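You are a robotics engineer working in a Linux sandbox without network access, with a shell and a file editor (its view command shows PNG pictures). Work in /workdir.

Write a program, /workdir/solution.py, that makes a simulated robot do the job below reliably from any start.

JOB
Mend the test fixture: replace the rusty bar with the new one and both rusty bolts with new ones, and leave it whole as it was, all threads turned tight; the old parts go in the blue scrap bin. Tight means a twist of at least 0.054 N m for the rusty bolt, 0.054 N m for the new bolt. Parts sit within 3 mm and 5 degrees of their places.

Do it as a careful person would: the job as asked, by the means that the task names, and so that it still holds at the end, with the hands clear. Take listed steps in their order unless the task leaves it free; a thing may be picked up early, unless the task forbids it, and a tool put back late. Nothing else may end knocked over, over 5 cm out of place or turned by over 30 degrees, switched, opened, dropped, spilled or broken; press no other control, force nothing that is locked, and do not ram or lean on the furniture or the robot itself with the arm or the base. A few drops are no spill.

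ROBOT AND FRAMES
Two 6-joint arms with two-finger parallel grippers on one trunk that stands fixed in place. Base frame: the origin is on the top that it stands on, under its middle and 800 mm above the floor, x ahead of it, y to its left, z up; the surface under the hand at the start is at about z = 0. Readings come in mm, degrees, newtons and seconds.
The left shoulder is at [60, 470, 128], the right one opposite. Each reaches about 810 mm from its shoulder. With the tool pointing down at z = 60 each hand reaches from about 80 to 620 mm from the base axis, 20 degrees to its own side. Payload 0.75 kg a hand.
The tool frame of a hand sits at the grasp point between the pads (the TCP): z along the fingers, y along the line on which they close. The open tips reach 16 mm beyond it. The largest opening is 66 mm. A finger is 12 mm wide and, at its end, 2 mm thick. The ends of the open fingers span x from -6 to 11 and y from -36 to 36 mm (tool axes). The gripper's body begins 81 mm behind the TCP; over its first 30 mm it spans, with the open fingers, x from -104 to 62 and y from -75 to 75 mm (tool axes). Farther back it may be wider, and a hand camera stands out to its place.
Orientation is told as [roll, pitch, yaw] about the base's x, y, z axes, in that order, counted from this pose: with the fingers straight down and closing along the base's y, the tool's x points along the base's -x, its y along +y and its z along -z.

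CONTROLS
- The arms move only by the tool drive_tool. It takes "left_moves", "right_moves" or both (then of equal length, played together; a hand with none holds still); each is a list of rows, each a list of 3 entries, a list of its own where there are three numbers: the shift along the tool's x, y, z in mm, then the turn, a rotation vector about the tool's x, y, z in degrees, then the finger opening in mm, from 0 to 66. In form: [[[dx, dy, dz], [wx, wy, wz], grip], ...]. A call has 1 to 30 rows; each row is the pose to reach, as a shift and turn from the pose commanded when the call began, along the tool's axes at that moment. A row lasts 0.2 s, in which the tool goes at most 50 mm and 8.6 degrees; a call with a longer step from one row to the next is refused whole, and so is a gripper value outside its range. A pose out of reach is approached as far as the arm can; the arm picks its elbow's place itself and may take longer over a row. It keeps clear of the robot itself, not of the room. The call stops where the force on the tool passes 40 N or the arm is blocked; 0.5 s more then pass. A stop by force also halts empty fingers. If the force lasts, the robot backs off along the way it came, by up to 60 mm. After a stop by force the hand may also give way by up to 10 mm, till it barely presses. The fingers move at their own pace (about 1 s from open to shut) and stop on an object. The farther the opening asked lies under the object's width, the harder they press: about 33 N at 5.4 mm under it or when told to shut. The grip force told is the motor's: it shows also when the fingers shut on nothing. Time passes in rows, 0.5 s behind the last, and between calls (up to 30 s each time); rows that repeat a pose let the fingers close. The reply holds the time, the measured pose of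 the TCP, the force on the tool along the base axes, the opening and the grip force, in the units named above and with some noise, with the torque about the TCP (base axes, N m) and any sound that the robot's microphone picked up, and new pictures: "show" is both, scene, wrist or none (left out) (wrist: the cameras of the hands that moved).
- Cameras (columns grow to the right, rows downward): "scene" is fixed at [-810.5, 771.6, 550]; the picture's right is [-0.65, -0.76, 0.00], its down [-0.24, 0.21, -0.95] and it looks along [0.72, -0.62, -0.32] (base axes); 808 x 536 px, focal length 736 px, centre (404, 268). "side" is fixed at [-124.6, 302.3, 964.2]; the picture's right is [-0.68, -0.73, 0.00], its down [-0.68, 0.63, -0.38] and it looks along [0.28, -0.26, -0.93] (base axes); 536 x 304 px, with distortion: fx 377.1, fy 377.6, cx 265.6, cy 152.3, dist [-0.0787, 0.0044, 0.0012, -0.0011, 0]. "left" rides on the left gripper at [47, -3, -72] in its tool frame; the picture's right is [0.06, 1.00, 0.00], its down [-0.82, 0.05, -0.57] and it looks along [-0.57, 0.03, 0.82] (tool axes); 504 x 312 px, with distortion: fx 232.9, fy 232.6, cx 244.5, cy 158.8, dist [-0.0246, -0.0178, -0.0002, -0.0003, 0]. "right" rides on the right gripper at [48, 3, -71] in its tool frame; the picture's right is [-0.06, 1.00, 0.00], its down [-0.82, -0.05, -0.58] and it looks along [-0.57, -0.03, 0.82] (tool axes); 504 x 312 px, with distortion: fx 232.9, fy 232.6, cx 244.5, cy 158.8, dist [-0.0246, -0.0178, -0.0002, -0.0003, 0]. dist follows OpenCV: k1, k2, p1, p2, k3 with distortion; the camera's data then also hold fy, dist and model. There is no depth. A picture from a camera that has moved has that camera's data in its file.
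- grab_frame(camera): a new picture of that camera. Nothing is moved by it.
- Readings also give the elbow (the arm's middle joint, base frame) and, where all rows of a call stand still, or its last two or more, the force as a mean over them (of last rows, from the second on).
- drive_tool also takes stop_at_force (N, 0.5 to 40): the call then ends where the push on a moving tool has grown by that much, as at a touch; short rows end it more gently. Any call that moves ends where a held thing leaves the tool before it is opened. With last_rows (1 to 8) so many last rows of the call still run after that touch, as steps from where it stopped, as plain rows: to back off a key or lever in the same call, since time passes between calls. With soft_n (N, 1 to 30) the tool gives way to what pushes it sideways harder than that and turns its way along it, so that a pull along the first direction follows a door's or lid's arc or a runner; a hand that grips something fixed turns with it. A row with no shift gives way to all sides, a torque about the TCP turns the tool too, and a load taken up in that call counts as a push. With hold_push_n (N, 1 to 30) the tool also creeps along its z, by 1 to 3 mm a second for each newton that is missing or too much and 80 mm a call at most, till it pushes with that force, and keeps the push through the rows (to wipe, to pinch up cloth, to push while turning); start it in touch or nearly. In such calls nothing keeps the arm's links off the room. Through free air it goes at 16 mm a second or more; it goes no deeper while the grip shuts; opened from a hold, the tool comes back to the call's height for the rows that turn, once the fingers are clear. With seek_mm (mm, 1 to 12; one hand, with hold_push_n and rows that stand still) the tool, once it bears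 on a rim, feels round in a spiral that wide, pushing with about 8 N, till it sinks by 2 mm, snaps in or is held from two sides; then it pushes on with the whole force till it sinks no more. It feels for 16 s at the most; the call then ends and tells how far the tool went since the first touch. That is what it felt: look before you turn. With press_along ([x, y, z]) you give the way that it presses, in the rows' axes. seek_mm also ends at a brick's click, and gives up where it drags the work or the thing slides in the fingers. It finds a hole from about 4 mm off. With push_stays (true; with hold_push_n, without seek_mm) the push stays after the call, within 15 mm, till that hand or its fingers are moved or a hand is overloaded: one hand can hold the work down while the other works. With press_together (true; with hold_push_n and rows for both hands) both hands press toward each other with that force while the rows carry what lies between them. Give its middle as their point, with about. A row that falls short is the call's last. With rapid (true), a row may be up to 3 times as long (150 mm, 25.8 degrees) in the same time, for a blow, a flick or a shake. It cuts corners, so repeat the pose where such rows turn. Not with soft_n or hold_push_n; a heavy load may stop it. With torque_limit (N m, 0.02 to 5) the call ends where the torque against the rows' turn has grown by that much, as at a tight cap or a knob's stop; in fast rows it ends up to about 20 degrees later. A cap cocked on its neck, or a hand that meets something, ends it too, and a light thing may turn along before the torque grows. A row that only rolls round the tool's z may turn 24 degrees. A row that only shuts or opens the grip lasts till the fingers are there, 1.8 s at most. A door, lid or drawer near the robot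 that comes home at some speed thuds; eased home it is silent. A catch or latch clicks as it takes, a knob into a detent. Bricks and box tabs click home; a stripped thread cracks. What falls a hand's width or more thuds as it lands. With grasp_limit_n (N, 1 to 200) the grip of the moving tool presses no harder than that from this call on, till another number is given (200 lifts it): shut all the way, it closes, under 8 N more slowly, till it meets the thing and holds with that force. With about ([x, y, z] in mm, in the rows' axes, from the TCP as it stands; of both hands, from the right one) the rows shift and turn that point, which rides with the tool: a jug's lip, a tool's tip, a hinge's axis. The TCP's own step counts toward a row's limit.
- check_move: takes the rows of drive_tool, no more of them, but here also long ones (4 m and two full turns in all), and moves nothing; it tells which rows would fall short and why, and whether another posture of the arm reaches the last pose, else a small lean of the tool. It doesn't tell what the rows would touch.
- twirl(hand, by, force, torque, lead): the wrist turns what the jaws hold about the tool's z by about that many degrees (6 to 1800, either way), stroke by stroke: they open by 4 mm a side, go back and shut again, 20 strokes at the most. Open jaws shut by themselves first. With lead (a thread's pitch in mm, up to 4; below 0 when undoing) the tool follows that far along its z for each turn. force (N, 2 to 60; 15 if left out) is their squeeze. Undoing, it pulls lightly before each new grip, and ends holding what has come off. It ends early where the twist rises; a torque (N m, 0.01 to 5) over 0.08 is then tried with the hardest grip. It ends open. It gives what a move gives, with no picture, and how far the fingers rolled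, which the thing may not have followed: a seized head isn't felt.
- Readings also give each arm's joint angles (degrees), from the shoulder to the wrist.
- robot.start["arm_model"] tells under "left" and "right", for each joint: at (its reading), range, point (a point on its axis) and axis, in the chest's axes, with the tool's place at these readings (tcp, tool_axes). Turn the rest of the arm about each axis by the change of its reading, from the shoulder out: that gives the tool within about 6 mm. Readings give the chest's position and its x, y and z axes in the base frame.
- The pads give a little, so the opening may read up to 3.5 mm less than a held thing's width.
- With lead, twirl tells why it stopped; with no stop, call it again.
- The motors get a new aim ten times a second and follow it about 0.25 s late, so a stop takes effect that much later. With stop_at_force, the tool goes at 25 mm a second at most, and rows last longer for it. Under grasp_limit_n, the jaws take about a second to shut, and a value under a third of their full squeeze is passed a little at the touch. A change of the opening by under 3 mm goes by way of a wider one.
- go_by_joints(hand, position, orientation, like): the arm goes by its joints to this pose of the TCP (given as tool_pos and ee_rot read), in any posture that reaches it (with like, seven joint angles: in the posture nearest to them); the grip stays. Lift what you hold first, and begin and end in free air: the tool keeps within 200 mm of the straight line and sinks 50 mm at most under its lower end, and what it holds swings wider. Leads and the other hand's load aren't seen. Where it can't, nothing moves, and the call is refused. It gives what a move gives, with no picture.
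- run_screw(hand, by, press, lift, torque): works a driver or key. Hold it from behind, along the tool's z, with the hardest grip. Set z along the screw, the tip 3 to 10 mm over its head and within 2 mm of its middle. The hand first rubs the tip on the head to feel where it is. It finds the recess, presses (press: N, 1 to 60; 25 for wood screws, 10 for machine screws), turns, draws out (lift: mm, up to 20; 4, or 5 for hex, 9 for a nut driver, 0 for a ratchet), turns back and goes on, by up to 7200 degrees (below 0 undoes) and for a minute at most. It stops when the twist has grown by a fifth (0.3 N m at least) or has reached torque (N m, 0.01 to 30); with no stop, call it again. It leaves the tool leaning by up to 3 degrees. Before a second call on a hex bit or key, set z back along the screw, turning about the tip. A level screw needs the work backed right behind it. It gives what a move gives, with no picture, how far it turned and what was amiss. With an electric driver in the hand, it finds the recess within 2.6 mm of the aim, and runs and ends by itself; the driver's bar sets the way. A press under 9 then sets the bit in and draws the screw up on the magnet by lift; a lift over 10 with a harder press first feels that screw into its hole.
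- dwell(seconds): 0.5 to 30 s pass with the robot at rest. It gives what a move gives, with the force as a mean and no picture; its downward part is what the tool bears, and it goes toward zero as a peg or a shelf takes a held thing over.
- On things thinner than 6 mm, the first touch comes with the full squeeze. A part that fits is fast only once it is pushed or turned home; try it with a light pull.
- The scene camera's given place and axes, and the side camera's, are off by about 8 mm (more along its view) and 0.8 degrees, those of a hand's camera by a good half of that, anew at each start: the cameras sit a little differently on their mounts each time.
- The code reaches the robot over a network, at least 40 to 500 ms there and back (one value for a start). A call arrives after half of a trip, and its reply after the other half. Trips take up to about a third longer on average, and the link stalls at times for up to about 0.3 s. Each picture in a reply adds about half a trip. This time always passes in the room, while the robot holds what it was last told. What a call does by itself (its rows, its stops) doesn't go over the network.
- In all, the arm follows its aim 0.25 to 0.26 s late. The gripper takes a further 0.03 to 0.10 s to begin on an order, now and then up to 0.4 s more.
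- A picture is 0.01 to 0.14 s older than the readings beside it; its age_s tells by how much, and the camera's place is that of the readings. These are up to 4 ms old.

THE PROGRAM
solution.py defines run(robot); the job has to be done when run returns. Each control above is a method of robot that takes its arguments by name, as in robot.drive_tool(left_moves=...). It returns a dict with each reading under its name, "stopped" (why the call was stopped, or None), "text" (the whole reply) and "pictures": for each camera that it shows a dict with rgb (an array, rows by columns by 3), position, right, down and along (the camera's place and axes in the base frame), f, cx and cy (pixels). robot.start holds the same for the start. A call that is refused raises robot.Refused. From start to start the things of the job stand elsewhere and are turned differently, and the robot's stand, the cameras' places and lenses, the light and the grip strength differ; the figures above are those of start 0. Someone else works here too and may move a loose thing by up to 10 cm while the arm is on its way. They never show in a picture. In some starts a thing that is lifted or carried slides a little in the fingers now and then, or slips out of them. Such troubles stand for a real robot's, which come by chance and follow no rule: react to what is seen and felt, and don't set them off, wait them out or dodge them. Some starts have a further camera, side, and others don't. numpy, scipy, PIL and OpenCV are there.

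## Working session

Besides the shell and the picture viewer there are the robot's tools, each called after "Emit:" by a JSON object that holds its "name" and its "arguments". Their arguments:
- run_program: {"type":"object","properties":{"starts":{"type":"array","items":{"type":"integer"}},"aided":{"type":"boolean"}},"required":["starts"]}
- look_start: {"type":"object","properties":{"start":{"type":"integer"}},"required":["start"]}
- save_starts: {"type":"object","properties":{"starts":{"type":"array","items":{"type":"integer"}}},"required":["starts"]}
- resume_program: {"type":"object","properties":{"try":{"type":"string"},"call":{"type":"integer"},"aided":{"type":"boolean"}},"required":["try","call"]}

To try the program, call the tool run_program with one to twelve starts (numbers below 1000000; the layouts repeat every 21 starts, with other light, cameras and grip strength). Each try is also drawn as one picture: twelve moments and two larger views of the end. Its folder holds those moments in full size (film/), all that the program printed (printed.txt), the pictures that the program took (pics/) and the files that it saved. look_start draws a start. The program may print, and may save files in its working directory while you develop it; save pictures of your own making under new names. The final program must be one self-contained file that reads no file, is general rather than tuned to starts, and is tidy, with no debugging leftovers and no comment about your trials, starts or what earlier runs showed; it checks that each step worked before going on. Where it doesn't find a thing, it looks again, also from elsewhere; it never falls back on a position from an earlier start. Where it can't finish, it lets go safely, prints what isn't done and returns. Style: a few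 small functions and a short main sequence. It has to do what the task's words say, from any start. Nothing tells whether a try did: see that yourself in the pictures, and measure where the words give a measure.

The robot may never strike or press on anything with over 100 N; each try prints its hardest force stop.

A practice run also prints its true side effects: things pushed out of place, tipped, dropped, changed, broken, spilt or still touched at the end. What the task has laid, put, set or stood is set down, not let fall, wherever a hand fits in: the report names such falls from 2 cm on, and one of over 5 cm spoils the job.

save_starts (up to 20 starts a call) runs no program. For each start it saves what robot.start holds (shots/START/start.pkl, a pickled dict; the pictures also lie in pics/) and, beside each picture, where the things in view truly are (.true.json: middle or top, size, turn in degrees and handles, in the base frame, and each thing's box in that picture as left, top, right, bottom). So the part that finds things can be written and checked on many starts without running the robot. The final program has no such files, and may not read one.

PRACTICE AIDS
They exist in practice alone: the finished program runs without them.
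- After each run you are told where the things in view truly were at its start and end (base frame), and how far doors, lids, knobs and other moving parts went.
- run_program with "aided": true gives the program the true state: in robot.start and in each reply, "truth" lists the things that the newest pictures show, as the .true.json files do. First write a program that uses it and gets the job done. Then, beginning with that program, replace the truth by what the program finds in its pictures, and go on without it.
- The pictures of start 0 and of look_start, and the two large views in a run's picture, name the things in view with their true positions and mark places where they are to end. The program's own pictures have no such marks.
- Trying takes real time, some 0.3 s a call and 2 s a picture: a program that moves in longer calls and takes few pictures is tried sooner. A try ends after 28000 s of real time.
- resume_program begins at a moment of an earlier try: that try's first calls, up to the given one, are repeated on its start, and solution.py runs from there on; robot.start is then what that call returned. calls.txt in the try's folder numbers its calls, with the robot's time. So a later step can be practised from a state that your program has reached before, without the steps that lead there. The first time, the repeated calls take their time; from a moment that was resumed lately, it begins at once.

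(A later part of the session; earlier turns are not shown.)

```bash
cd /workdir && cat src/g_bench* src/g_find*
```

```text
# ---------------------------------------------------------------- the bench and what is on it

CARRY_HEIGHT = 160
LEVEL = np.array([1, 1, 0, 0, 0, 1])
UNKNOWN = pose((0, 0, -1000))


def known(thing):
    return thing.place[2, 3] > UNKNOWN[2, 3] / 2


def looking_at(arm, point, R, distance, aside=0):
    """The tool's pose, turned as R, that shows a point from that far: between open fingers, or beside shut ones."""
    way = (rot((0, -12 if aside else -24, 0)) @ rot((aside, 0, 0)))[:, 2]
    return pose(point - R @ (arm.mount[:3, 3] + distance * way), R)


def crowding(poses, opening, obstacles):
    """A cost for how near the hand comes to these pieces at these poses."""
    parts, cost = hand(opening), 0
    wire = np.concatenate([part.wire() for part in parts])
    for T, obstacle in itertools.product(poses, obstacles):
        corners = apply(inv(T), obstacle.points)
        depth = max(obstacle.depth(apply(T, wire)).max(), *(part.depth(corners).max() for part in parts))
        cost += max(0, depth + 10) ** 2 * (0.2 if obstacle.kind in ("bench", "far side") else 1)
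    return cost


class Bench:
    def __init__(self, robot):
        self.belief, self.things, self.views, self.surveys = Belief(), [], [], 0
        self.blanks, self.shunned = [], []   # places where a thing was sought in vain; poses at which a step failed
        self.arms = self.left, self.right = [Arm(robot, side, self.belief) for side in ("left", "right")]
        self.busy = self.right               # the arm that is over the middle of the bench
        self.fixture = self.add("test fixture", FIXTURE, np.eye(4))
        self.bin = self.add("scrap bin", BIN)
        self.old_bar = self.add("rusty bar", bar_shape("rust"), SEAT, self.fixture)
        self.new_bar = self.add("new bar", bar_shape("brass"))
        self.old_bolts = [self.add("rusty bolt", bolt_shape("rust", "rust"), flat(0, y, HOME, 0), self.fixture) for y in HOLES]
        self.new_bolts = [self.add("new bolt", bolt_shape("thread", "steel")) for _ in HOLES]

    def add(self, name, solids, T=UNKNOWN, carrier=None):
        self.things.append(self.belief.add(Body(name, solids, T, carrier), 0))
        return self.things[-1]

    def load(self, carrier):
        return [thing for thing in self.things if thing.carrier is carrier]

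    @property
    def missing(self):
        return [thing for thing in self.load(None) if not known(thing)]

    def lose(self, thing, why):
        """Gives a step up, and with it what is known of a loose thing's place."""
        if thing.carrier is None:
            self.blanks.append(thing.place[:2, 3])
            self.belief.reset(thing, UNKNOWN)
        raise Miss(why)

    @property
    def bars(self):
        """The bar that is on the fixture, if any."""
        return [thing for thing in self.load(self.fixture) if "bar" in thing.name]

    def strain(self, arm, T, opening, but=None):
        """A cost for having the tool at this pose: for the arm's posture and for what the hand comes near."""
        q = arm.reach(T)
        if q is None:
            return np.inf
        obstacles = SURROUNDINGS + [wall.moved(self.bin.place) for wall in BIN_WALLS]
        obstacles += [piece for thing in self.things if thing not in (but, self.bin) and thing.carrier not in self.arms
                      for piece in thing.pieces() if piece.kind not in ("socket", "insert")]
        failures = sum(norm(gap(T, place) / (30, 30, 60, 20, 20, 20)) < 1 for other, place in self.shunned if other is arm)
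        return crowding([T], opening, obstacles) + 0.2 * abs(q[5]) + 0.3 * abs(q[3]) + max(0, 70 - q[2]) + 100 * failures

    def travel(self, arm, target):
        """Brings an arm to a pose by way of the carrying height, round the trunk, with the other arm out of its way."""
        if self.busy not in (None, arm):
            self.park(self.busy)
        self.busy, way = arm, gap(target, arm.place)
        far = norm(way[:2]) > 30 or norm(way[3:]) > 40
        lifts = [raised(T, CARRY_HEIGHT - T[2, 3]) for T in (arm.place, target) if far and T[2, 3] < CARRY_HEIGHT - 5]
        for goal in lifts + [target]:
            for bow in (0, 40, 80):
                path = arm.line(goal, 160, bow)
                if crowding([arm.fk(q + arm.offsets)[0] for q in path[2:-2]], arm.grip, TRUNK) < 10:
                    break
            check(arm.follow(path))

    def park(self, arm):
        self.travel(arm, pose((160, 320 * arm.sign, 230), facing(0)))
        self.busy = None

    def view(self, arm, point, turns, distance):
        """Takes a picture of a point with the tool turned in one of these ways; the first ones are preferred."""
        arm.grip = 0 if self.load(arm) else 66
        options = [looking_at(arm, point, R, distance, aside) for R in turns for aside in ((0,) if arm.grip else (-27, 27))]
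        costs = [self.strain(arm, T, arm.grip) + 25 * k for k, T in enumerate(options)]
        if min(costs) > 900:
            raise Miss("there is no room for a look")
        self.travel(arm, options[np.argmin(costs)])
        return arm.look()

    def fit(self, thing, view, shifts, together=(), only=None):
        """Fits a thing, or only some pieces of it, to a picture, together with these things on it.

        All other things just hide parts of it."""
        own = [thing, *together]
        near = [other for other in self.things if other not in own and norm(gap(other.place, thing.place)[:3]) < 220]
        solids, among = ([piece for other in group for piece in other.pieces(thing.place)] for group in (own, near))
        return self.belief.fit(thing, view, only or solids, among, shifts)

    def measure(self, thing, view, spread, shifts, least=0.45, only=None):
        """Corrects a thing's pose from a picture. False if it isn't seen near where it was thought to be."""
        fit = self.fit(self.belief.loosen(thing, spread), view, shifts, only=only)
        if fit.share > least:
            fit.adopt()
        return fit.share > least


def check(stop):
    if stop:
        raise Miss(stop)
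# ---------------------------------------------------------------- finding things

STANDING = flat(0, 0, TIP, 0)
LYING = pose((0, 0, 8.6), rot((0, -96, 0)))


def upright(place):
    return place[2, 2] > 0.8


def likely_places(thing, views, hidden):
    """Guesses of a loose thing's pose from the plan of the bench."""
    kind, half_turn = thing.solids[0].kind, np.arange(0, 180, 10)
    if "bin" in thing.name:
        return [T @ flat(0, 0, 0, yaw) for T in by_colour(views, [(kind, 60, BIN)], half_turn, 1) for yaw in (0, 180)]
    if "bar" in thing.name:
        return [T @ pose((0, 0, BAR_HALF + lift), rot((0, roll, 0)))
                for T in by_colour(views, [(kind, 18, thing.solids[:1])], half_turn, 2, hidden)
                for lift, roll in ((0, 0), (4, 0), (8, 0), (5, -22), (5, 22))]
    return (by_edges(views, thing.solids, STANDING, (0, 30), 8, hidden)
            + by_edges(views, thing.solids, raised(STANDING, 8), (0, 30), 5, hidden)
            + by_edges(views, thing.solids, LYING, np.arange(0, 360, 15), 7, hidden))


def freedom(thing):
    """How far a loose thing's pose may be from a guess of it."""
    if "bin" in thing.name:
        return 4 * LEVEL
    if "bar" in thing.name:
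        return np.array([2, 2, 1.5, 2.5, 2.5, 3])
    return np.array([2, 2, 1, 0.2, 0.2, 8] if upright(thing.place) else [2, 2, 1, 6, 6, 6])


def locate(bench, thing):
    """Finds a loose thing in the pictures of the last survey, among the things whose places are known."""
    hidden = [piece for other in bench.things if known(other) and other.carrier not in bench.arms for piece in other.pieces()]

    def judged(guess):
        score, place = support(bench.views, thing.solids, hidden, guess)
        blanks = sum(norm(place[:2, 3] - blank) < 20 for blank in bench.blanks)
        tilt = angle_between(place[:3, 2], UP)
        return score - 0.2 * ramp(place[0, 3], 240, 300) - 0.15 * blanks - 0.04 * ramp(tilt, 0, 25), place

    best = max(map(judged, likely_places(thing, bench.views, hidden)), key=lambda option: option[0])
    if "bar" in thing.name:
        turns = [(0, 0, 5), (6, 0, 0), (0, 9, 0), (0, 0, 2.5), (6, 0, 0), (0, 5, 0), (3, 0, 0)]
    else:
        turns = [best[1][2, :3] * angle for angle in ((15, 7) if "bolt" in thing.name else (3,))]
    for turn in turns:
        options = [judged(best[1] @ pose(R=rot(np.multiply(turn, way)))) for way in (-1, 1)]
        best = max([best, *options], key=lambda option: option[0])
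    thing.pose = best[1]
    bench.belief.reset(thing, thing.pose, None, freedom(thing))


def find_fixture(bench, views):
    """Finds the fixture in one arm's pictures, which also tells how far that arm's readings are off."""
    fixture, fits = bench.fixture, []
    layers = [("dark", 50, FIXTURE[1:2])] + [(bar.solids[0].kind, 70, bar.solids[:1]) for bar in bench.bars]
    for view in views[-2:]:
        for T in by_colour([view], layers, np.arange(-90, 90, 6), 2):
            shift = np.r_[gap(T, fixture.pose)[:5] * (1, 1, 0, 0, 0), wrap(heading(T[:3, 0]) - heading(fixture.pose[:3, 0]), 180)]
            fits.append((bench.fit(fixture, view, shift + around(12, steps(6, 3)), bench.bars), view))
    fit, first = max(fits, key=lambda pair: pair[0].share * min(pair[0].length, 150) * (pair[0].pose[0, 3] < 240))
    if fit.share < 0.5:
        raise Miss("the fixture is not to be seen")
    fit.adopt()
    for view in views[::-1]:
        fit = bench.fit(fixture, view, around(3), bench.bars)
        if view is not first and fit.share > 0.5:
            fit.adopt()


def survey(bench):
    """Looks the bench over with each hand, from other places each time, and finds the fixture and all that is missing."""
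    x, z = ((130, 230), (170, 210), (115, 260))[bench.surveys % 3]
    bench.surveys += 1
    bench.belief.loosen(bench.fixture, [100, 100, 0, 0, 0, 30])
    bench.views = []
    for arm in bench.arms:
        held = [piece for thing in bench.load(arm) for piece in thing.pieces(arm.place)]
        arm.grip = 0 if held else 66
        for y in (350, 280, 210, 140, 70):
            bench.travel(arm, pose((x, y * arm.sign, z), facing(-90 * arm.sign)))
            bench.views.append(arm.look(held))
        if arm.white is None:
            arm.calibrate(bench.views[-5:])
        if not held:
            find_fixture(bench, bench.views[-5:])
    for thing in bench.missing:
        locate(bench, thing)


def measure_fixture(bench, view, together):
    """Corrects the fixture's pose from a picture that shows enough of it; it may have been pushed since it was seen."""
    for spread, shifts in ((0.7, around(3, z=(-3, 0, 3))), (8, around(13.5, steps(6, 3)))):
        fit = bench.fit(bench.belief.loosen(bench.fixture, spread * LEVEL), view, shifts, together)
        if fit.length < 14:
            return None
        if fit.share > 0.5 and (fit.surprise < 5 or spread > 1):
            return fit.adopt()
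    raise Miss("the fixture is not where it was")


def inspect(bench, arm, together):
    """Looks along the fixture and measures it. Gives the picture."""
    turns = [facing(-90 * arm.sign, pitch) for pitch in (0, 20, 35)]
    view = bench.view(arm, apply(bench.fixture.place, (0, 0, 50)), turns, 215)
    measure_fixture(bench, view, together)
    return view
```

```bash
cd /workdir && cat src/h_job* src/i_bolts* src/j_main*
```

```text
# ---------------------------------------------------------------- picking and placing

def width(thing):
    return 17 if "bolt" in thing.name else 26


def grasps(thing):
    """The tool's poses, in the thing's frame, by which it can be held; each with a cost."""
    if "bar" in thing.name:
        options = [(yaw, pitch, cost) for yaw in (-90, 90) for pitch, cost in ((25, 0), (0, 10), (45, 40), (-20, 40))]
    elif upright(thing.place):
        options = [(yaw, pitch, cost) for yaw in range(0, 360, 60) for pitch, cost in ((25, 0), (0, 80), (45, 60))]
    else:
        options = [(heading(-thing.place[2, :2]), pitch, cost) for pitch, cost in ((52, 0), (40, 20), (65, 30), (84, 60))]
    return [(pose(UP * 1.5 * ("bar" in thing.name and pitch > 0), facing(yaw, pitch)) @ pose(-PAD), cost) for yaw, pitch, cost in options]


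def best_place(bench, arm, thing, held, places):
    """The cost of the place for a held thing that suits the arm best, and which of these places that is."""
    costs = [bench.strain(arm, place @ inv(held), width(thing) + 8, thing) for place in places]
    return min(costs), np.argmin(costs)


def plan_grasp(bench, thing, places, arms):
    """The arm and the grasp that suit best both for picking a thing up and for bringing it to one of these places."""
    options = [(cost + bench.strain(arm, thing.place @ grasp, width(thing) + 16, thing), arm, grasp)
               for arm in arms for grasp, cost in grasps(thing)]
    best = 1500, None, None
    for cost, arm, grasp in sorted(options, key=lambda option: option[0]):
        if cost < best[0]:
            cost += best_place(bench, arm, thing, inv(grasp), places)[0]
            best = min(best, (cost, arm, grasp), key=lambda option: option[0])
    if best[1] is None:
        bench.lose(thing, f"there is no room to take hold of the {thing.name}")
    return best[1:]


def observe(bench, thing, view):
    if thing.carrier is bench.fixture:
        measure_fixture(bench, view, bench.bars)
    elif not bench.measure(thing, view, freedom(thing), around(9)):
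        bench.lose(thing, f"the {thing.name} is not where it was seen")


def holds(arm, thing):
    return -4 < arm.opening - width(thing) < 3.5


def take(bench, arm, thing, held, height):
    """Shuts the fingers on a thing that lies between them as held says, and lifts it."""
    arm.set_grip(0)
    if not holds(arm, thing):
        raise Miss(f"the fingers have not closed on the {thing.name}")
    bench.belief.reset(thing, nudge(held, np.r_[0, -held[1, 3], 0, 0, 0, 0]), arm, [1.5, 0.3, 1.5, 1, 3, 1.5])
    check(arm.go(raised(arm.place, height), speed=50, learn=False))


def measure_held(bench, thing, view):
    """Finds how a thing lies in the fingers; it may have slid."""
    slides = (0.4, grid(x=steps(2, 1), z=steps(2, 1))), (5, grid(x=steps(9, 1.5), z=steps(9, 1.5), pitch=steps(18, 6)))
    for spread, shifts in slides:
        fit = bench.fit(bench.belief.loosen(thing, np.multiply([1, 0.05, 1, 0.2, 2, 0.2], spread)), view, shifts)
        if holds(thing.carrier, thing) and fit.share > 0.5 and fit.surprise < 5:
            return fit.adopt()
    raise Miss(f"the {thing.name} is not seen in the fingers")


def pick(bench, thing, places, arms):
    arm, grasp = plan_grasp(bench, thing, places, arms)
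    if thing.carrier is bench.fixture:
        inspect(bench, arm, bench.bars)
    else:
        R = (thing.place @ grasp)[:3, :3]
        turns = [R] + [facing(heading(-R[:, 0]) + turn) for turn in (0, -45, 45, -90, 90)]
        observe(bench, thing, bench.view(arm, thing.place[:3, 3], turns, 170))
        arm, grasp = plan_grasp(bench, thing, places, [arm])
    arm.grip = 50
    bench.travel(arm, raised(thing.place @ grasp, 28))
    observe(bench, thing, arm.look())
    arm.set_grip(width(thing) + 16)
    check(arm.settle(thing.place @ grasp, 1.3))
    take(bench, arm, thing, pose((inv(arm.place) @ thing.place)[:3, 3], grasp[:3, :3].T), 35)


def let_go(bench, thing, by, carrier, T):
    """Opens the fingers by so much and draws the hand up, leaving the thing at T on its new carrier."""
    arm = thing.carrier
    if not holds(arm, thing):
        raise Miss(f"the {thing.name} has left the fingers")
    arm.set_grip(width(thing) + by)
    bench.belief.reset(thing, T, carrier)
    arm.go(raised(arm.place, 30), speed=80, learn=False)


def set_down(bench, thing, places, carrier):
    """Lowers a held thing onto the best of these places and lets it go."""
    arm = thing.carrier
    place = places[best_place(bench, arm, thing, thing.pose, places)[1]]
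    tool = place @ inv(thing.pose)
    bench.travel(arm, raised(tool, 125))
    check(arm.go(raised(tool, 12), speed=80, learn=False))
    arm.go(tool, speed=30, learn=False)
    let_go(bench, thing, 6, carrier, inv(carrier.place) @ place if carrier else place)
    arm.go(raised(arm.place, 90))


def bin_places(bench, thing):
    """Places on the floor of the bin: the bolts stand at its low front, the bar lies along its middle."""
    if "bar" in thing.name:
        return [bench.bin.place @ flat(0, 8, 3 + BAR_HALF, yaw) for yaw in (0, 180)]
    x = -28 if thing is bench.old_bolts[0] else 28
    return [bench.bin.place @ flat(x, -38, 3 + TIP, yaw) for yaw in range(0, 360, 30)]


def view_bin(bench, arm):
    """Measures the bin. Gives the picture."""
    turns = [facing(yaw) for yaw in (90, 45, 0, -45, -90)]
    view = bench.view(arm, apply(bench.bin.place, (0, 0, 40)), turns, 260)
    if not bench.measure(bench.bin, view, 3 * LEVEL, around(9, steps(4, 4))):
        bench.lose(bench.bin, "the bin is not where it was")
    return view


def rust_in_bin(bench, view):
    return (view.tint("rust") * view.mask(bench.bin.pieces()) * view.clear).sum() > 40


def scrap(bench, thing):
    """Takes a rusty part off the fixture, or from where it has fallen, and sets it down in the bin."""
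    if thing.carrier is bench.fixture and "bolt" in thing.name:
        unscrew(bench, thing)
    elif thing.carrier in (None, bench.fixture):
        pick(bench, thing, bin_places(bench, thing), bench.arms)
    if thing.carrier in bench.arms:
        arm = thing.carrier
        measure_held(bench, thing, view_bin(bench, arm))
        set_down(bench, thing, bin_places(bench, thing), bench.bin)
        if not (rust_in_bin(bench, arm.look()) or rust_in_bin(bench, view_bin(bench, arm))):
            bench.belief.reset(thing, UNKNOWN)
            raise Miss(f"the {thing.name} is not seen in the bin")


def seats(bench):
    return [bench.fixture.place @ SEAT @ flat(0, 0, 0, yaw) for yaw in (0, 180)]


def lay_bar(bench, bar):
    """Sets one corner of the held bar down between the seat's lips, slides it up to them and lays the bar flat.

    The slide is told to go on beyond the lips, farthest in the way in which the arm gives most."""
    arm = bar.carrier
    way, ahead = best_place(bench, arm, bar, bar.pose, seats(bench))[1], np.array([1, arm.sign, 1])

    def tool(*shift, lean=1):
        corner = apply(bench.fixture.place @ SEAT, ahead * (13, 42, -BAR_HALF))
        tilt = pose(corner + ahead * shift, rot(np.array([-2.7 * arm.sign, 8, 0]) * lean)) @ pose(-corner)
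        return tilt @ seats(bench)[way] @ inv(bar.pose)

    bench.travel(arm, tool(38, 20, 30))
    view = arm.look()
    measure_held(bench, bar, view)
    measure_fixture(bench, view, [])
    check(arm.go(tool(-3, -3, 14), speed=60))
    check(arm.settle(tool(-3, -3, 6), (1, 1, 2), 40))
    check(arm.go(tool(-3, -3, -4), speed=20, learn=False))
    floor = gap(arm.place, tool(0, 0, 0))[2]
    check(arm.go(tool(-3, -3, floor + 0.5), learn=False))
    check(arm.go(tool(8, 3.5, floor + 0.3), speed=12, learn=False))
    check(arm.go(tool(4, 2.5, floor - 1.5, lean=0), speed=4, learn=False))
    let_go(bench, bar, 14, bench.fixture, SEAT)


def foot_of(bench, bar, arms):
    """Looks at the bar on the fixture from both ends. Gives the corners of its foot, counted from the seat's middle."""
    bench.belief.loosen(bar, [2, 2, 1.5, 2, 6, 2])
    for arm in arms:
        if not bench.measure(bar, inspect(bench, arm, []), 0, grid(steps(4.5, 1.5), steps(4.5, 1.5), (0, 2), steps(10, 10))):
            raise Miss("the new bar is not seen on the fixture")
    return apply(inv(SEAT) @ bar.pose, grid((-13, 13), (-42, 42), (-BAR_HALF,))[:, :3]) + (0, 0, BAR_HALF)


def fit_bar(bench, bar):
    """Lays the new bar on its seat, and again until it is seen to lie flat between the lips."""
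    arms = bench.arms
    for _ in range(5):
        if bar.carrier not in bench.arms:
            pick(bench, bar, seats(bench), arms)
        arms = [bar.carrier]
        lay_bar(bench, bar)
        foot = foot_of(bench, bar, sorted(bench.arms, key=lambda arm: arm not in arms))
        if foot[:, 2].max() < 2.2 and abs(foot.mean(0)).max() < 2.5:
            return bench.belief.reset(bar, SEAT, bench.fixture, LEVEL)
    raise Miss("the new bar does not lie on its seat")
# ---------------------------------------------------------------- bolts

TAPS = [(0, 0), (0, 0), (1.2, 0), (-1.2, 0), (0, 1.2), (0, -1.2), (2.2, 0), (-2.2, 0), (1.2, 1.2), (-1.2, -1.2)]


def over_head(bench, bolt, yaw, height=0, centred=False):
    """The tool's pose for turning a bolt: on its axis, or with its head in the middle of the pads."""
    head = apply(bench.fixture.place, (*bolt.pose[:2, 3], HOME + height))
    return pose(head, facing(yaw)) @ pose((-PAD[0] * centred, 0, -13.5))


def view_head(bench, arm, bolt):
    """Looks at a bolt from just above it, and measures how high a new one stands and how it is turned."""
    arm.grip = 40
    bench.travel(arm, over_head(bench, bolt, 90, 28))
    view = arm.look()
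    measure_fixture(bench, view, bench.bars)
    if "new" in bolt.name:
        bench.belief.reset(bolt, flat(*bolt.pose[:2, 3], (HOME + LOOSE) / 2, 0), bench.fixture, [0.3, 0.3, 4, 0.3, 0.3, 20])
        if not bench.measure(bolt, view, 0, grid(z=steps(6, 0.75), yaw=steps(30, 7.5)), 0.25, HEAD_TOP):
            raise Miss("the new bolt is not seen in its hole")
    arm.grip = 30


def grip_head(arm, force):
    if not 15.2 < arm.set_grip(0, force) < 20:
        raise Miss("the fingers have not closed on the bolt's head")


def feel_head(bench, arm, bolt):
    """Fingers shut on a head have it midway between them; this corrects the fixture's place."""
    across = arm.place[:3, 1] * (1, 1, 0)
    off = gap(arm.place @ pose((0, 0, 13.5)), over_head(bench, bolt, 0))[:3] @ across
    bench.fixture.correct(np.r_[across * off, 0, 0, 0])


def stroke(bench, arm, bolt, sense):
    """Turns a bolt half a turn, in (sense 1) or out (-1). True if it stopped the hand."""
    start, arm.grip = 30 + 90 * sense, 30
    check(arm.roll(wrap(heading(-arm.place[:3, 0]) - 30) + 30 - start))
    target = pose(over_head(bench, bolt, start)[:3, 3], arm.place[:3, :3])
    if norm(gap(target, arm.place)[:3] / (1.5, 1.5, 1.2)) > 1:
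        check(arm.settle(target, (1.5, 1.5, 1.2)))
    grip_head(arm, 15)
    stop = arm.roll(180 * sense, torque_limit=0.1 if sense > 0 else 0.4)
    if "torque" not in stop and "held thing" not in stop:
        check(stop)
    return "torque" in stop


def wrench(bench, arm, bolt, start, turn, torque):
    """Turns a bolt slowly, with its head in the middle of the pads. True if that torque stopped the hand."""
    check(arm.settle(over_head(bench, bolt, start, centred=True)))
    grip_head(arm, 20)
    feel_head(bench, arm, bolt)
    stop = arm.go(over_head(bench, bolt, start + turn, centred=True), speed=2, learn=False, torque_limit=torque)
    if not stop:
        feel_head(bench, arm, bolt)
    elif "torque" not in stop:
        check(stop)
    arm.set_grip(30)
    return bool(stop)


def comes_out(bench, arm, bolt):
    """Pulls lightly at a bolt while undoing it a little more. True if it follows."""
    arm.set_grip(30)
    check(arm.settle(over_head(bench, bolt, 60, 5, True), 1.3))
    grip_head(arm, 12)
    target = over_head(bench, bolt, 90, 13, True)
    if arm.go(target, speed=10, learn=False) or gap(target, arm.place)[2] > 3.5 or not holds(arm, bolt):
        arm.set_grip(30)
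        check(arm.go(over_head(bench, bolt, 90)))
        return False
    return True


def unscrew(bench, bolt):
    arm = bench.right
    inspect(bench, arm, bench.bars)
    for strokes in (11, 3, 4):
        view_head(bench, arm, bolt)
        wrench(bench, arm, bolt, 30, 90, 0.6)
        for _ in range(strokes):
            stroke(bench, arm, bolt, -1)
        if comes_out(bench, arm, bolt):
            return take(bench, arm, bolt, pose(PAD, facing(0).T), 50)
    raise Miss("the rusty bolt does not come out")


def over_hole(bench, hole):
    """The poses of a bolt that stands with its tip at the top of one of the new bar's holes."""
    top = apply(bench.new_bar.place, (0, hole, BAR_HALF))
    return [pose(top + UP * TIP, rot((0, 0, yaw))) for yaw in range(0, 360, 30)]


def sight_hole(bench, bolt):
    """Measures a held bolt, the fixture and the bar in one picture."""
    view = bolt.carrier.look()
    measure_held(bench, bolt, view)
    measure_fixture(bench, view, bench.bars)
    bench.measure(bench.new_bar, view, 0.3 * LEVEL, around(1.5))


def find_hole(bench, bolt, tool):
    """Taps a held bolt down on a hole, looking anew each time, till its tip goes in. Gives the tap that did it."""
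    arm = bolt.carrier
    for tap in TAPS:
        check(arm.go(tool(7), speed=60))
        sight_hole(bench, bolt)
        aside = pose(rot((0, 0, heading(-arm.place[:3, 0]))) @ (*tap, 0))
        check(arm.settle(aside @ tool(3), (0.7, 0.7, 2)))
        check(arm.go(aside @ tool(-5), speed=15, learn=False))
        if gap(arm.place, tool(-5))[2] < 2.5:
            return aside
        check(arm.go(raised(arm.place, 6), learn=False))
        bench.belief.loosen(bolt, [0, 0, 0, 0.5, 2.5, 0.5])
    raise Miss("the new bolt does not go into its hole")


def insert(bench, bolt, hole):
    """Picks a new bolt up and sticks it through the bar, down to the mouth of the thread."""
    if bolt.carrier is None:
        pick(bench, bolt, over_hole(bench, hole), bench.arms)
    if bolt.carrier in bench.arms:
        arm = bolt.carrier
        measure_held(bench, bolt, arm.look())
        way = best_place(bench, arm, bolt, bolt.pose, over_hole(bench, hole))[1]

        def tool(height):
            return raised(over_hole(bench, hole)[way], height) @ inv(bolt.pose)

        bench.travel(arm, tool(16))
        sight_hole(bench, bolt)
        aside = find_hole(bench, bolt, tool)
        bench.belief.reset(bench.new_bar, SEAT, bench.fixture, 0.7 * LEVEL)
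        check(arm.go(aside @ tool(-24), speed=25, learn=False))
        let_go(bench, bolt, 12, bench.fixture, flat(0, hole, LOOSE, 0))


def tighten(bench, arm, bolt):
    """Turns a bolt on by its flats. True if it stops the hand and is then seen to be down and to have stood still."""
    flats = heading(bolt.place[:3, 0])
    if not wrench(bench, arm, bolt, 105 + wrap(flats - 105, 60), -80, 0.13):
        return False
    view_head(bench, arm, bolt)
    return bolt.pose[2, 3] < HOME + 3 and abs(wrap(heading(bolt.place[:3, 0]) - flats, 60)) < 10


def screw(bench, bolt):
    arm = bench.right
    inspect(bench, arm, bench.bars)
    for _ in range(6):
        view_head(bench, arm, bolt)
        if tighten(bench, arm, bolt):
            return
        any(stroke(bench, arm, bolt, 1) for _ in range(13))
        arm.set_grip(30)
        check(arm.go(raised(arm.place, 20), learn=False))
    raise Miss("the new bolt does not get tight")
# ---------------------------------------------------------------- the job

def withdraw(bench):
    """After a miss: notes what the hands have lost, opens those that are empty and draws them up."""
    for arm in bench.arms:
        for thing in bench.load(arm):
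            if not holds(arm, thing):
                in_bin = "rusty" in thing.name and (abs((inv(bench.bin.place) @ thing.place)[:2, 3]) < 45).all()
                bench.belief.reset(thing, UNKNOWN, bench.bin if in_bin else None)
        if not bench.load(arm):
            arm.set_grip(max(arm.opening + 6, 30) if arm.opening < 60 else 66)
        if arm.place[2, 3] < CARRY_HEIGHT:
            arm.go(raised(arm.place, CARRY_HEIGHT - arm.place[2, 3]), speed=80, learn=False)


def persist(bench, step, *args):
    """Does a step, and after each miss takes it up again, if need be with a new look over the bench. True if it worked."""
    for attempt in range(7):
        try:
            if attempt:
                withdraw(bench)
            if step is not survey and (attempt > 1 or bench.missing):
                survey(bench)
            step(bench, *args)
            return True
        except (Miss, bench.left.robot.Refused) as miss:
            print(f"Trouble: {miss}.")
            bench.shunned.append((bench.busy, bench.busy and bench.busy.place))
    return False


def free_places(bench, arm, thing):
    """Places on an arm's side of the bench around which the last survey showed no edges."""
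    clutter = cv2.blur(from_above(bench.views, 0, oriented_edges).max(0), (50, 50))
    near = (abs(CELLS - (130, 260 * arm.sign)) < (80, 130)).all(-1)
    height = TIP if "bolt" in thing.name else BAR_HALF
    return [T @ flat(0, 0, height, yaw) for T in peaks([near - clutter], (0,), 3, 60) for yaw in range(0, 360, 60)]


def clear_hands(bench):
    """Sets down what a hand still holds and takes both hands away."""
    withdraw(bench)
    for arm in sorted(bench.arms, key=lambda arm: arm is not bench.busy):
        for thing in bench.load(arm):
            set_down(bench, thing, free_places(bench, arm, thing), None)
        bench.park(arm)


def run(robot):
    bench = Bench(robot)
    job = [("finding the parts", survey)]
    job += [(f"scrapping rusty bolt {k}", scrap, bolt) for k, bolt in enumerate(bench.old_bolts, 1)]
    job += [("scrapping the rusty bar", scrap, bench.old_bar), ("fitting the new bar", fit_bar, bench.new_bar)]
    job += [(f"putting in new bolt {k}", insert, *pair) for k, pair in enumerate(zip(bench.new_bolts, HOLES), 1)]
    job += [(f"tightening new bolt {k}", screw, bolt) for k, bolt in enumerate(bench.new_bolts, 1)]
    while job and persist(bench, *job[0][1:]):
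        job.pop(0)
    try:
        clear_hands(bench)
    except (Miss, robot.Refused) as miss:
        print(f"The hands could not be cleared: {miss}.")
    print("Not done: " + ", ".join(name for name, *_ in job) + "." if job else "The fixture is mended.")
```

```bash
cd /workdir && cat dev/harness.py dev/mk.py dev/lab.py dev/t34.py dev/fv.py dev/t40.py; ls runs | tail -20; ls shots | head -50 | tr '\n' ' '
```

```text
import pickle,traceback,io,builtins,time
np.set_printoptions(suppress=True,linewidth=170,precision=2)
OUT=io.StringIO(); LOG=[]; TAG=[]; FITS=[]; LAST={}; OLD=[]; REPLAY=None
def note(*a): builtins.print(f"{LAST.get('t',0):6.1f} {len(LOG):4d}",*a,file=OUT); open('out.txt','w').write(OUT.getvalue())
def print(*a): note('PRINT',*a); builtins.print(f"{LAST.get('t',0):.0f}s call {len(LOG)} {'/'.join(TAG)}",*a)
class Spy:
    def __init__(s,robot):
        s.r=robot; s.start=robot.start; s.Refused=robot.Refused
        if REPLAY:
            s.start,L=pickle.load(open(f'/workdir/runs/{REPLAY[0]}/log.pkl','rb')); OLD.extend(L[:REPLAY[1]])
        LAST.update(s.start)
    def __getattr__(s,name):
        def f(**k):
            if len(LOG)<len(OLD):
                n,_,k0,o=OLD[len(LOG)]; assert n==name,(n,name,len(LOG))
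            else: o=getattr(s.r,name)(**k)
            LOG.append((name,'/'.join(TAG),k,o)); LAST.update(o)
            odd=[l[:150] for l in o['text'].split('\n') if any(w in l for w in('sound','hear','crack','stopped','short','thud'))]
            if odd: note('  !',TAG[-1:] ,odd)
            return o
        return f
def things(name,o=None): return [(t['centre'],t.get('yaw'),t.get('tilt')) for t in (o or LAST).get('truth',[]) if t['name'].endswith(name) and 'centre' in t]
def traced(f,loud=True):
    @functools.wraps(f)
    def g(*a,**k):
        TAG.append(f.__name__)
        if loud: note('>',f.__name__,*[getattr(x,'name',getattr(x,'side',x)) for x in a[1:] if isinstance(x,(Body,Arm,int,float,str))])
        try: r=f(*a,**k)
        finally: TAG.pop()
        if loud and isinstance(r,(bool,np.bool_,str)): note('<',f.__name__,r)
        return r
    return g
def where(thing,o=None):
    tr=sorted(things(thing.name,o),key=lambda t:norm(np.subtract(t[0],thing.place[:3,3])))
    s=f'at {thing.place[:3,3].round(1)} {heading(thing.place[:3,0]):.0f} {angle_between(thing.place[:3,2],UP):.1f}'
    if thing.carrier: s+=f' rel {thing.pose[:3,3].round(1)} {rotvec(thing.pose).round(1) if isinstance(thing.carrier,Body) else round(heading(-thing.pose[[2,0],2]),1)}'
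    return s+''.join(f' T{t}' for t in tr[:1])
_fit=Belief.fit
def fit(self,thing,view,solids,among,shifts):
    r=_fit(self,thing,view,solids,among,shifts); A=view.owner; adopt=r.adopt
    rec=dict(name=thing.name,pic=getattr(view,'index',None),tag='/'.join(TAG),share=r.share,n=r.length,surprise=r.surprise,solids=[(s.points,s.kind) for s in solids],among=[(s.points,s.kind) for s in among],before=thing.camera(view),after=r.camera,clear=np.packbits(view.clear),white=A.white,side=A.side,adopted=False); FITS.append(rec); k=len(FITS)-1
    def ad():
        b=thing.camera(view); adopt(); rec['adopted']=True
        if 'find_fixture' not in TAG: note(f'    fit{k} {thing.name} {r.share:.2f}/{r.length}/{r.surprise:.1f} d',gap(inv(thing.camera(view)),inv(b))[:3].round(1),where(thing,view.reply))
    if (r.share<=.5 or r.surprise>=5) and 'find_fixture' not in TAG: note(f'    poor{k} {thing.name} {r.share:.2f}/{r.length}/{r.surprise:.1f}')
    r.adopt=ad; return r
Belief.fit=fit
_look=Arm.look
def look(self,*a):
    v=_look(self,*a); v.q=self.q; v.index=len(LOG)-1; v.reply=LOG[-1][3]; return v
Arm.look=look
def say(A,tag='',target=None):
    note('   ',tag,A.place[:3,3].round(1) if target is None else gap(A.place,target).round(1),'F',A.force.round(1),'Tz',A.torque[2],'op',A.opening)
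_go=Arm.go
def go(self,target,*a,**k):
    r=_go(self,target,*a,**k); e=gap(self.place,target)
    if not k.get('learn',True) or norm(e[:3])>4: say(self,'go',target)
    return r
Arm.go=go
_settle=Arm.settle
def settle(self,target,*a,**k):
    n=len(LOG); r=_settle(self,target,*a,**k); note('    settle',len(LOG)-n,gap(self.place,target).round(1)); return r
Arm.settle=settle
_loc=locate
def locate(bench,thing):
    _loc(bench,thing); note('    located',thing.name,where(thing,{'truth':[t for v in bench.views for t in v.reply.get('truth',[])]}))
_feel=feel_head
def feel_head(bench,arm,bolt):
    p=bench.fixture.place[:3,3].copy(); _feel(bench,arm,bolt); note('    feel',(bench.fixture.place[:3,3]-p)[:2].round(1),arm.opening)
_foot=foot_of
def foot_of(bench,bar,arms):
    f=_foot(bench,bar,arms); note('    foot',f.mean(0).round(1),f[:,2].round(1),things('new bar'),things('test fixture')); return f
_ff=find_fixture
def find_fixture(bench,views):
    k=len(FITS); _ff(bench,views); note('    fixture',*[f"{f['share']:.2f}{'*'*f['adopted']}" for f in FITS[k:]],where(bench.fixture),views[0].owner.offsets.round(1))
_pg=plan_grasp
def plan_grasp(bench,thing,places,arms):
    arm,g=_pg(bench,thing,places,arms); T=thing.place@g; note('    plan',arm.side,round(heading(-T[:3,0])),round(angle_between(-T[:3,2],UP))); return arm,g
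_st=stroke
def stroke(bench,arm,bolt,sense):
    n=len(LOG); r=_st(bench,arm,bolt,sense); ops=[l[3][arm.side+'_opening'] for l in LOG[n:]]
    note('    stroke',len(LOG)-n,gap(arm.place,over_head(bench,bolt,0))[:3].round(1),ops[-2:],arm.force.round(0),arm.torque[2]); return r
for _n in 'survey pick scrap unscrew screw fit_bar lay_bar insert find_hole wrench inspect comes_out tighten set_down withdraw view_head take'.split(): globals()[_n]=traced(globals()[_n])
for _n in 'stroke find_fixture view_bin'.split(): globals()[_n]=traced(globals()[_n],False)
main=run
def run(robot):
    t0=time.process_time()
    spy=Spy(robot)
    try: main(spy)
    except Exception: traceback.print_exc(file=OUT); builtins.print('CRASH',traceback.format_exc()[-400:])
    finally: note('cpu',round(time.process_time()-t0)); pickle.dump((spy.start,LOG),open('log.pkl','wb')); pickle.dump(FITS,open('fits.pkl','wb'))
import sys,glob
files=sorted(glob.glob('/workdir/src/*.py'))+([] if sys.argv[1:]==['final'] else ['/workdir/dev/harness.py']+sys.argv[1:])
s='\n\n'.join(open(f).read() for f in files)
if sys.argv[1:]!=['final']: s=s.replace('surprise=norm(z))','surprise=norm(z), camera=camera(z))')
open('/workdir/solution.py','w').write(s)
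import sys,pickle,json,glob,time,os
sys.path.insert(0,'/workdir/dev')
from mont import montage
for _f in sorted(glob.glob('/workdir/src/*.py')): exec(compile(open(_f).read(),_f,'exec'))
np.set_printoptions(suppress=True,linewidth=170,precision=2)
_g,_N,_V=pickle.load(open('/workdir/tmp/finger.pkl','rb'))
def tool(x,y,z,yaw,pitch=0): return pose((x,y,z),rot((0,0,yaw))@rot((0,pitch,0))@DOWN_POSE)
def shot(n): return pickle.load(open(f'/workdir/shots/{n}/start.pkl','rb'))
class Fake:
    def __init__(s,start): s.start=start; s.pic=None
    def grab_frame(s,camera): return {'pictures':{camera:s.pic}}
def arms(n):
    B=Belief(); rb=Fake(shot(n)); A={h:Arm(rb,h,B) for h in('left','right')}
    for h in A: A[h].mount=nudge(_N[h],_V[(n,h)])
    return B,A
def views(run,A):
    st,L=pickle.load(open(f'/workdir/runs/{run}/log.pkl','rb')); last=st; out=[]
    for name,tag,k,o in L:
        if 'right_tool_pos' in o: last=o
        for h in A:
            if h in (o.get('pictures') or {}):
                A[h].read(last); A[h].robot.pic=o['pictures'][h]; v=A[h].look(); v.tag=tag; v.side=h; v.truth=o.get('truth'); v.q=A[h].q; v.opening=A[h].opening; out.append(v)
    return out
def tpose(v): return v.owner.fk(v.q+v.owner.offsets)[0]
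def draw(view,o=None,Z=2,box=None,text=''):
    x0,y0,x1,y1=box or (0,0,view.rgb.shape[1],view.rgb.shape[0])
    im=cv2.resize(np.ascontiguousarray(view.rgb[y0:y1,x0:x1,::-1]).astype(np.uint8),None,fx=Z,fy=Z,interpolation=cv2.INTER_CUBIC)
    for oo in ([] if o is None else o if isinstance(o,list) else [o]):
      for u,w,sh,seen in zip(oo.u,oo.weight,((oo.edge-oo.u)*oo.normal).sum(1),oo.seen):
        if seen: cv2.circle(im,tuple(int(a) for a in np.clip((u-[x0,y0]+.5)*Z,-1e4,1e4)),1 if Z>2 else 0,(0,255,0) if w>.25 and abs(sh)<.9 else (255,0,255) if w>.25 else (255,200,0),-1)
    cv2.putText(im,text,(3,14),0,.5,(0,0,255),1)
    return im
def outline(thing,v,among=()): return Outline(thing.solids,v,inv(thing.pose)@v.camera,among=among).snap(2)
def coarse(thing,v,R=9,among=()):
    cam=lambda x,C=v.camera:inv(nudge(thing.pose,x))@C
    o=Outline(thing.solids,v,cam(np.zeros(6)),among=among)
    xs=[np.r_[a,b,0,0,0,c] for a in np.arange(-R,R+.1,1.5) for b in np.arange(-R,R+.1,1.5) for c in ((-3,0,3) if R>9 else (0,))]
    return xs[o.match(np.stack([v.pixels(o.X,cam(x)) for x in xs],1)).argmax()]
def show(ims,cols): cv2.imwrite('/workdir/tmp/m.png',montage(ims,cols))
def truth(s,name):
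    out={}
    for f in glob.glob(f'/workdir/shots/{s%21}/pics/*.true.json')+glob.glob(f'/workdir/shots/{s%21+21}/pics/*.true.json'):
        for t in json.load(open(f))['things']:
            if t['name']==name and 'centre' in t: out[tuple(np.round(np.array(t['centre'])/8))]=t
    L=[]
    for t in out.values():
        if all(norm(np.subtract(t['centre'],u['centre']))>8 for u in L): L.append(t)
    return L
def plot(series,title='',size=(760,230),ylim=None):
    W,H=size; im=np.full((H,W,3),255,np.uint8); X=np.concatenate([np.asarray(s[0],float) for s in series]); Y=np.concatenate([np.asarray(s[1],float) for s in series])
    x0,x1=X.min(),X.max()+1e-9; y0,y1=ylim or (Y.min(),Y.max()+1e-9)
    px=lambda x:int(40+(x-x0)/(x1-x0)*(W-50)); py=lambda y:int(H-18-(np.clip(y,y0,y1)-y0)/(y1-y0)*(H-28))
    def ticks(a,b):
        s=10**np.floor(np.log10((b-a)/4)); s*=[1,2,5,10][np.searchsorted([1.5,3.5,7.5],(b-a)/4/s)]; return np.arange(np.ceil(a/s)*s,b,s)
    for y in ticks(y0,y1): cv2.line(im,(40,py(y)),(W,py(y)),(215,)*3); cv2.putText(im,f'{y:.3g}' if abs(y)>1e-9 else '0',(0,py(y)+4),0,.35,(0,0,0))
    for x in ticks(x0,x1): cv2.line(im,(px(x),0),(px(x),H-18),(215,)*3); cv2.putText(im,f'{x:.3g}' if abs(x)>1e-9 else '0',(px(x)-8,H-4),0,.35,(0,0,0))
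    for x,y,c,r in series:
        for a,b in zip(x,y): cv2.circle(im,(px(a),py(b)),r,c,-1)
    cv2.putText(im,title,(45,12),0,.45,(0,0,0)); return im
RUNS=lambda pat='01[45]':sorted((os.path.basename(d) for d in glob.glob(f'/workdir/runs/{pat}_start*')),key=lambda r:int(r.split('start')[1]))
def logof(run): return pickle.load(open(f'/workdir/runs/{run}/log.pkl','rb'))
def alltruth(run):
    st,L=logof(run); T={}
    for o in [st]+[l[3] for l in L]:
        for t in o.get('truth',[]):
            if 'centre' in t and all(norm(np.subtract(t['centre'],u['centre']))>5 for u in T.get(t['name'],[])): T.setdefault(t['name'],[]).append(t)
    return T
NOMINAL,MOUNTV=_N,_V
def load_views(run,B=None,tags=None):
    """bench-less replay: calibrated arms and all views of a run"""
    st,L=logof(run); st={**st,'pictures':st.get('pictures')}; b=Bench(Fake(st)); V=[]; last=st; prev={}
    for i,(name,tag,k,o) in enumerate(L):
        if 'right_tool_pos' in o: last=o
        for A in(b.left,b.right):
            if A.side in (o.get('pictures') or {}):
                A.read(last); A.robot.pic=o['pictures'][A.side]; v=A.look(); v.tag=tag; v.q=A.q; v.opening=A.opening; v.index=i; v.truth=o.get('truth'); V.append(v)
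    for A in(b.left,b.right):
        A.calibrate([v for v in V if v.owner is A and v.tag.split('/')[-1]=='survey'][:5])
    for v in V: v.hide(fingers(v.opening),v.owner.mount)
    return b,V
def mosaic(views,z,hidden=()):
    im=np.dstack([from_above(views,z,lambda v,lay:lay(v.rgb[...,k]/v.owner.white[k]*190),hidden) for k in(2,1,0)])
    return np.ascontiguousarray(np.clip(im,0,255).astype(np.uint8))
def cell(p): return tuple(int(round(a)) for a in (np.array(p[:2])-CELLS[0,0])/CELL)

def replay_survey(run,which=0):
    """bench with calibrated arms and the fixture found; views of that survey"""
    st,L=logof(run); b=Bench(Fake(st)); last=st; V=[]; groups=[]; prev=None
    for i,(name,tag,k,o) in enumerate(L):
        if 'right_tool_pos' in o: last=o
        if tag!='survey' : prev=None; continue
        for A in b.arms:
            if A.side in (o.get('pictures') or {}):
                if prev is None: groups.append([])
                prev=1; A.read(last); A.robot.pic=o['pictures'][A.side]; v=A.look(); v.index=i; v.truth=o.get('truth'); groups[-1].append(v)
    f=f'/workdir/tmp/sv_{run}.pkl'
    if not os.path.exists(f):
        b.belief.loosen(b.fixture,[100,100,0,0,0,30])
        for A in b.arms:
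            own=[v for v in groups[0] if v.owner is A][:5]; A.calibrate(own); find_fixture(b,own)
        pickle.dump(([(A.mount,A.white,A.offsets) for A in b.arms],b.fixture.pose,b.belief.cov[:-12,:-12]),open(f,'wb'))
        return replay_survey(run,which)
    S,b.fixture.pose,b.belief.cov=pickle.load(open(f,'rb'))
    for A,x in zip(b.arms,S): A.mount,A.white,A.offsets=x
    for v in groups[which]: v.hide(fingers(66),v.owner.mount)
    return b,groups[which]
def start_truth(run):
    st,L=logof(run); T={}
    for o in [st]+[l[3] for l in L[:30] if l[1]=='survey']:
        for t in o.get('truth',[]):
            if 'centre' in t and all(norm(np.subtract(t['centre'],u['centre']))>5 for u in T.get(t['name'],[])): T.setdefault(t['name'],[]).append(t)
    return T
from lab import *
from multiprocessing import Pool
def one(run):
    b,V=replay_survey(run); T=start_truth(run); off=b.fixture.pose[:2,3]-T['test fixture'][0]['centre'][:2]
    placed=[b.fixture,*b.load(b.fixture)]
    for t in(b.bin,b.new_bar): locate(b,t,V,placed); placed.append(t)
    hidden=[p for o in placed for p in o.pieces()]; bolt=b.new_bolts[0]; out=[]
    for g in likely_places(bolt,V,hidden):
        s,P=support(V,bolt.solids,hidden,g)
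        true=any(norm(P[:2,3]-off-t['centre'][:2])<(15 if upright(P) else 22) and upright(P)==(t['tilt']<45) for t in T['new bolt'])
        out.append((s,true,P))
    out.sort(key=lambda o:-o[0]); seen=[]; txt=''
    for s,true,P in out:
        if all(norm(P[:2,3]-Q[:2,3])>12 or upright(P)!=upright(Q) for Q in seen) and len(seen)<6:
            seen.append(P); txt+=f" {'T' if true else 'f'}{'' if upright(P) else 'L'}{s:.2f}({P[0,3]:.0f},{P[1,3]:.0f},{P[2,3]:.0f})"
    return run[4:]+txt+f" | board {T['spares board'][0]['centre'][:2] if 'spares board' in T else ''}"
if __name__=='__main__':
    cv2.setNumThreads(1)
    with Pool(2) as p: print('\n'.join(p.map(one,RUNS('01[456]'),1)))
"""fv.py RUN COLS Z k,k,... [b] : overlays of fits (b: also the guess before)"""
from lab import *
def fitview(run,L,F,k):
    r=F[k]; o=L[r['pic']][3]; own=SimpleNamespace(white=r['white'])
    v=View(o['pictures'][r['side']],own,lambda c:np.eye(4)); v.clear=np.unpackbits(r['clear']).reshape(v.clear.shape)
    return r,v,[Solid(*s) for s in r['solids']],[Solid(*s) for s in r['among']]
def fitimg(run,L,F,k,Z=3,which='after',R=(84,70)):
    r,v,S,A=fitview(run,L,F,k); o=Outline(S,v,r[which],A).snap(2)
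    u=o.u[o.seen] if o.seen.any() else np.array([[252,156.]]); c=((u.min(0)+u.max(0))/2).round().astype(int)
    x0=int(np.clip(c[0]-R[0],0,504-2*R[0])); y0=int(np.clip(c[1]-R[1],0,312-2*R[1]))
    return draw(v,o,Z,(x0,y0,x0+2*R[0],y0+2*R[1]),f"{k} {r['name']} {r['share']:.2f} {r['side'][0]} pic{r['pic']} {which[0]}")
def refit(run,L,F,k,solids,spread,shifts,among=None,cam='before'):
    r,v,S,A=fitview(run,L,F,k); B=Belief(); own=Body('arm',[],np.eye(4),None); own.white=r['white']; B.add(own,np.zeros(6))
    v.owner=own; v.place=lambda c:r[cam]; t=B.add(Body('t',[],np.eye(4),None),spread)
    f=B.fit(t,v,solids or S,A if among is None else among,shifts); return f,v,inv(f.pose)@r[cam],A
if __name__=='__main__':
    run=sys.argv[1]; st,L=logof(run); F=pickle.load(open(f'/workdir/runs/{run}/fits.pkl','rb')); Z=int(sys.argv[3])
    R=(252,156) if Z==1 else (126,100) if Z==2 else (84,70) if Z==3 else (252//Z,210//Z)
    show([fitimg(run,L,F,int(k),Z,w,R) for k in sys.argv[4].split(',') for w in (('before','after') if 'b' in sys.argv[5:] else ('after',))],int(sys.argv[2]))
from lab import *
b=Bench(Fake(shot(16))); A=b.left
print(A.limits.T)
for pitch in (0,25):
  for y in (-70,-120):
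    for x,z,rx,ry in ((120,63,0,0),(120,160,0,0),(160,160,0,0),(160,100,3.2,8),(160,160,3.2,8),(160,160,-3.2,8),(160,160,-3.2,-8),(120,63,3.2,8)):
        T=pose((x,y,z),rot((rx,ry,0)))@pose(R=facing(-90,pitch))@pose(-PAD)
        q=A.ik(T,np.array([60.0,0,90,0,80,0])); print(pitch,y,x,z,rx,ry,None if q is None else q.round(0),A.reach(T) is not None)
015_start11
015_start12
015_start13
015_start5
015_start6
015_start7
015_start8
015_start9
016_start14
016_start15
016_start16
016_start17
017_start17
018_start24
018_start34
018_start35
018_start37
019_start37
020_start37
021_start37
0 1 10 11 12 13 14 15 16 17 18 19 2 20 21 22 23 24 25 26 27 28 29 3 30 31 32 33 34 35 36 37 38 39 4 5 6 7 8 9 
```

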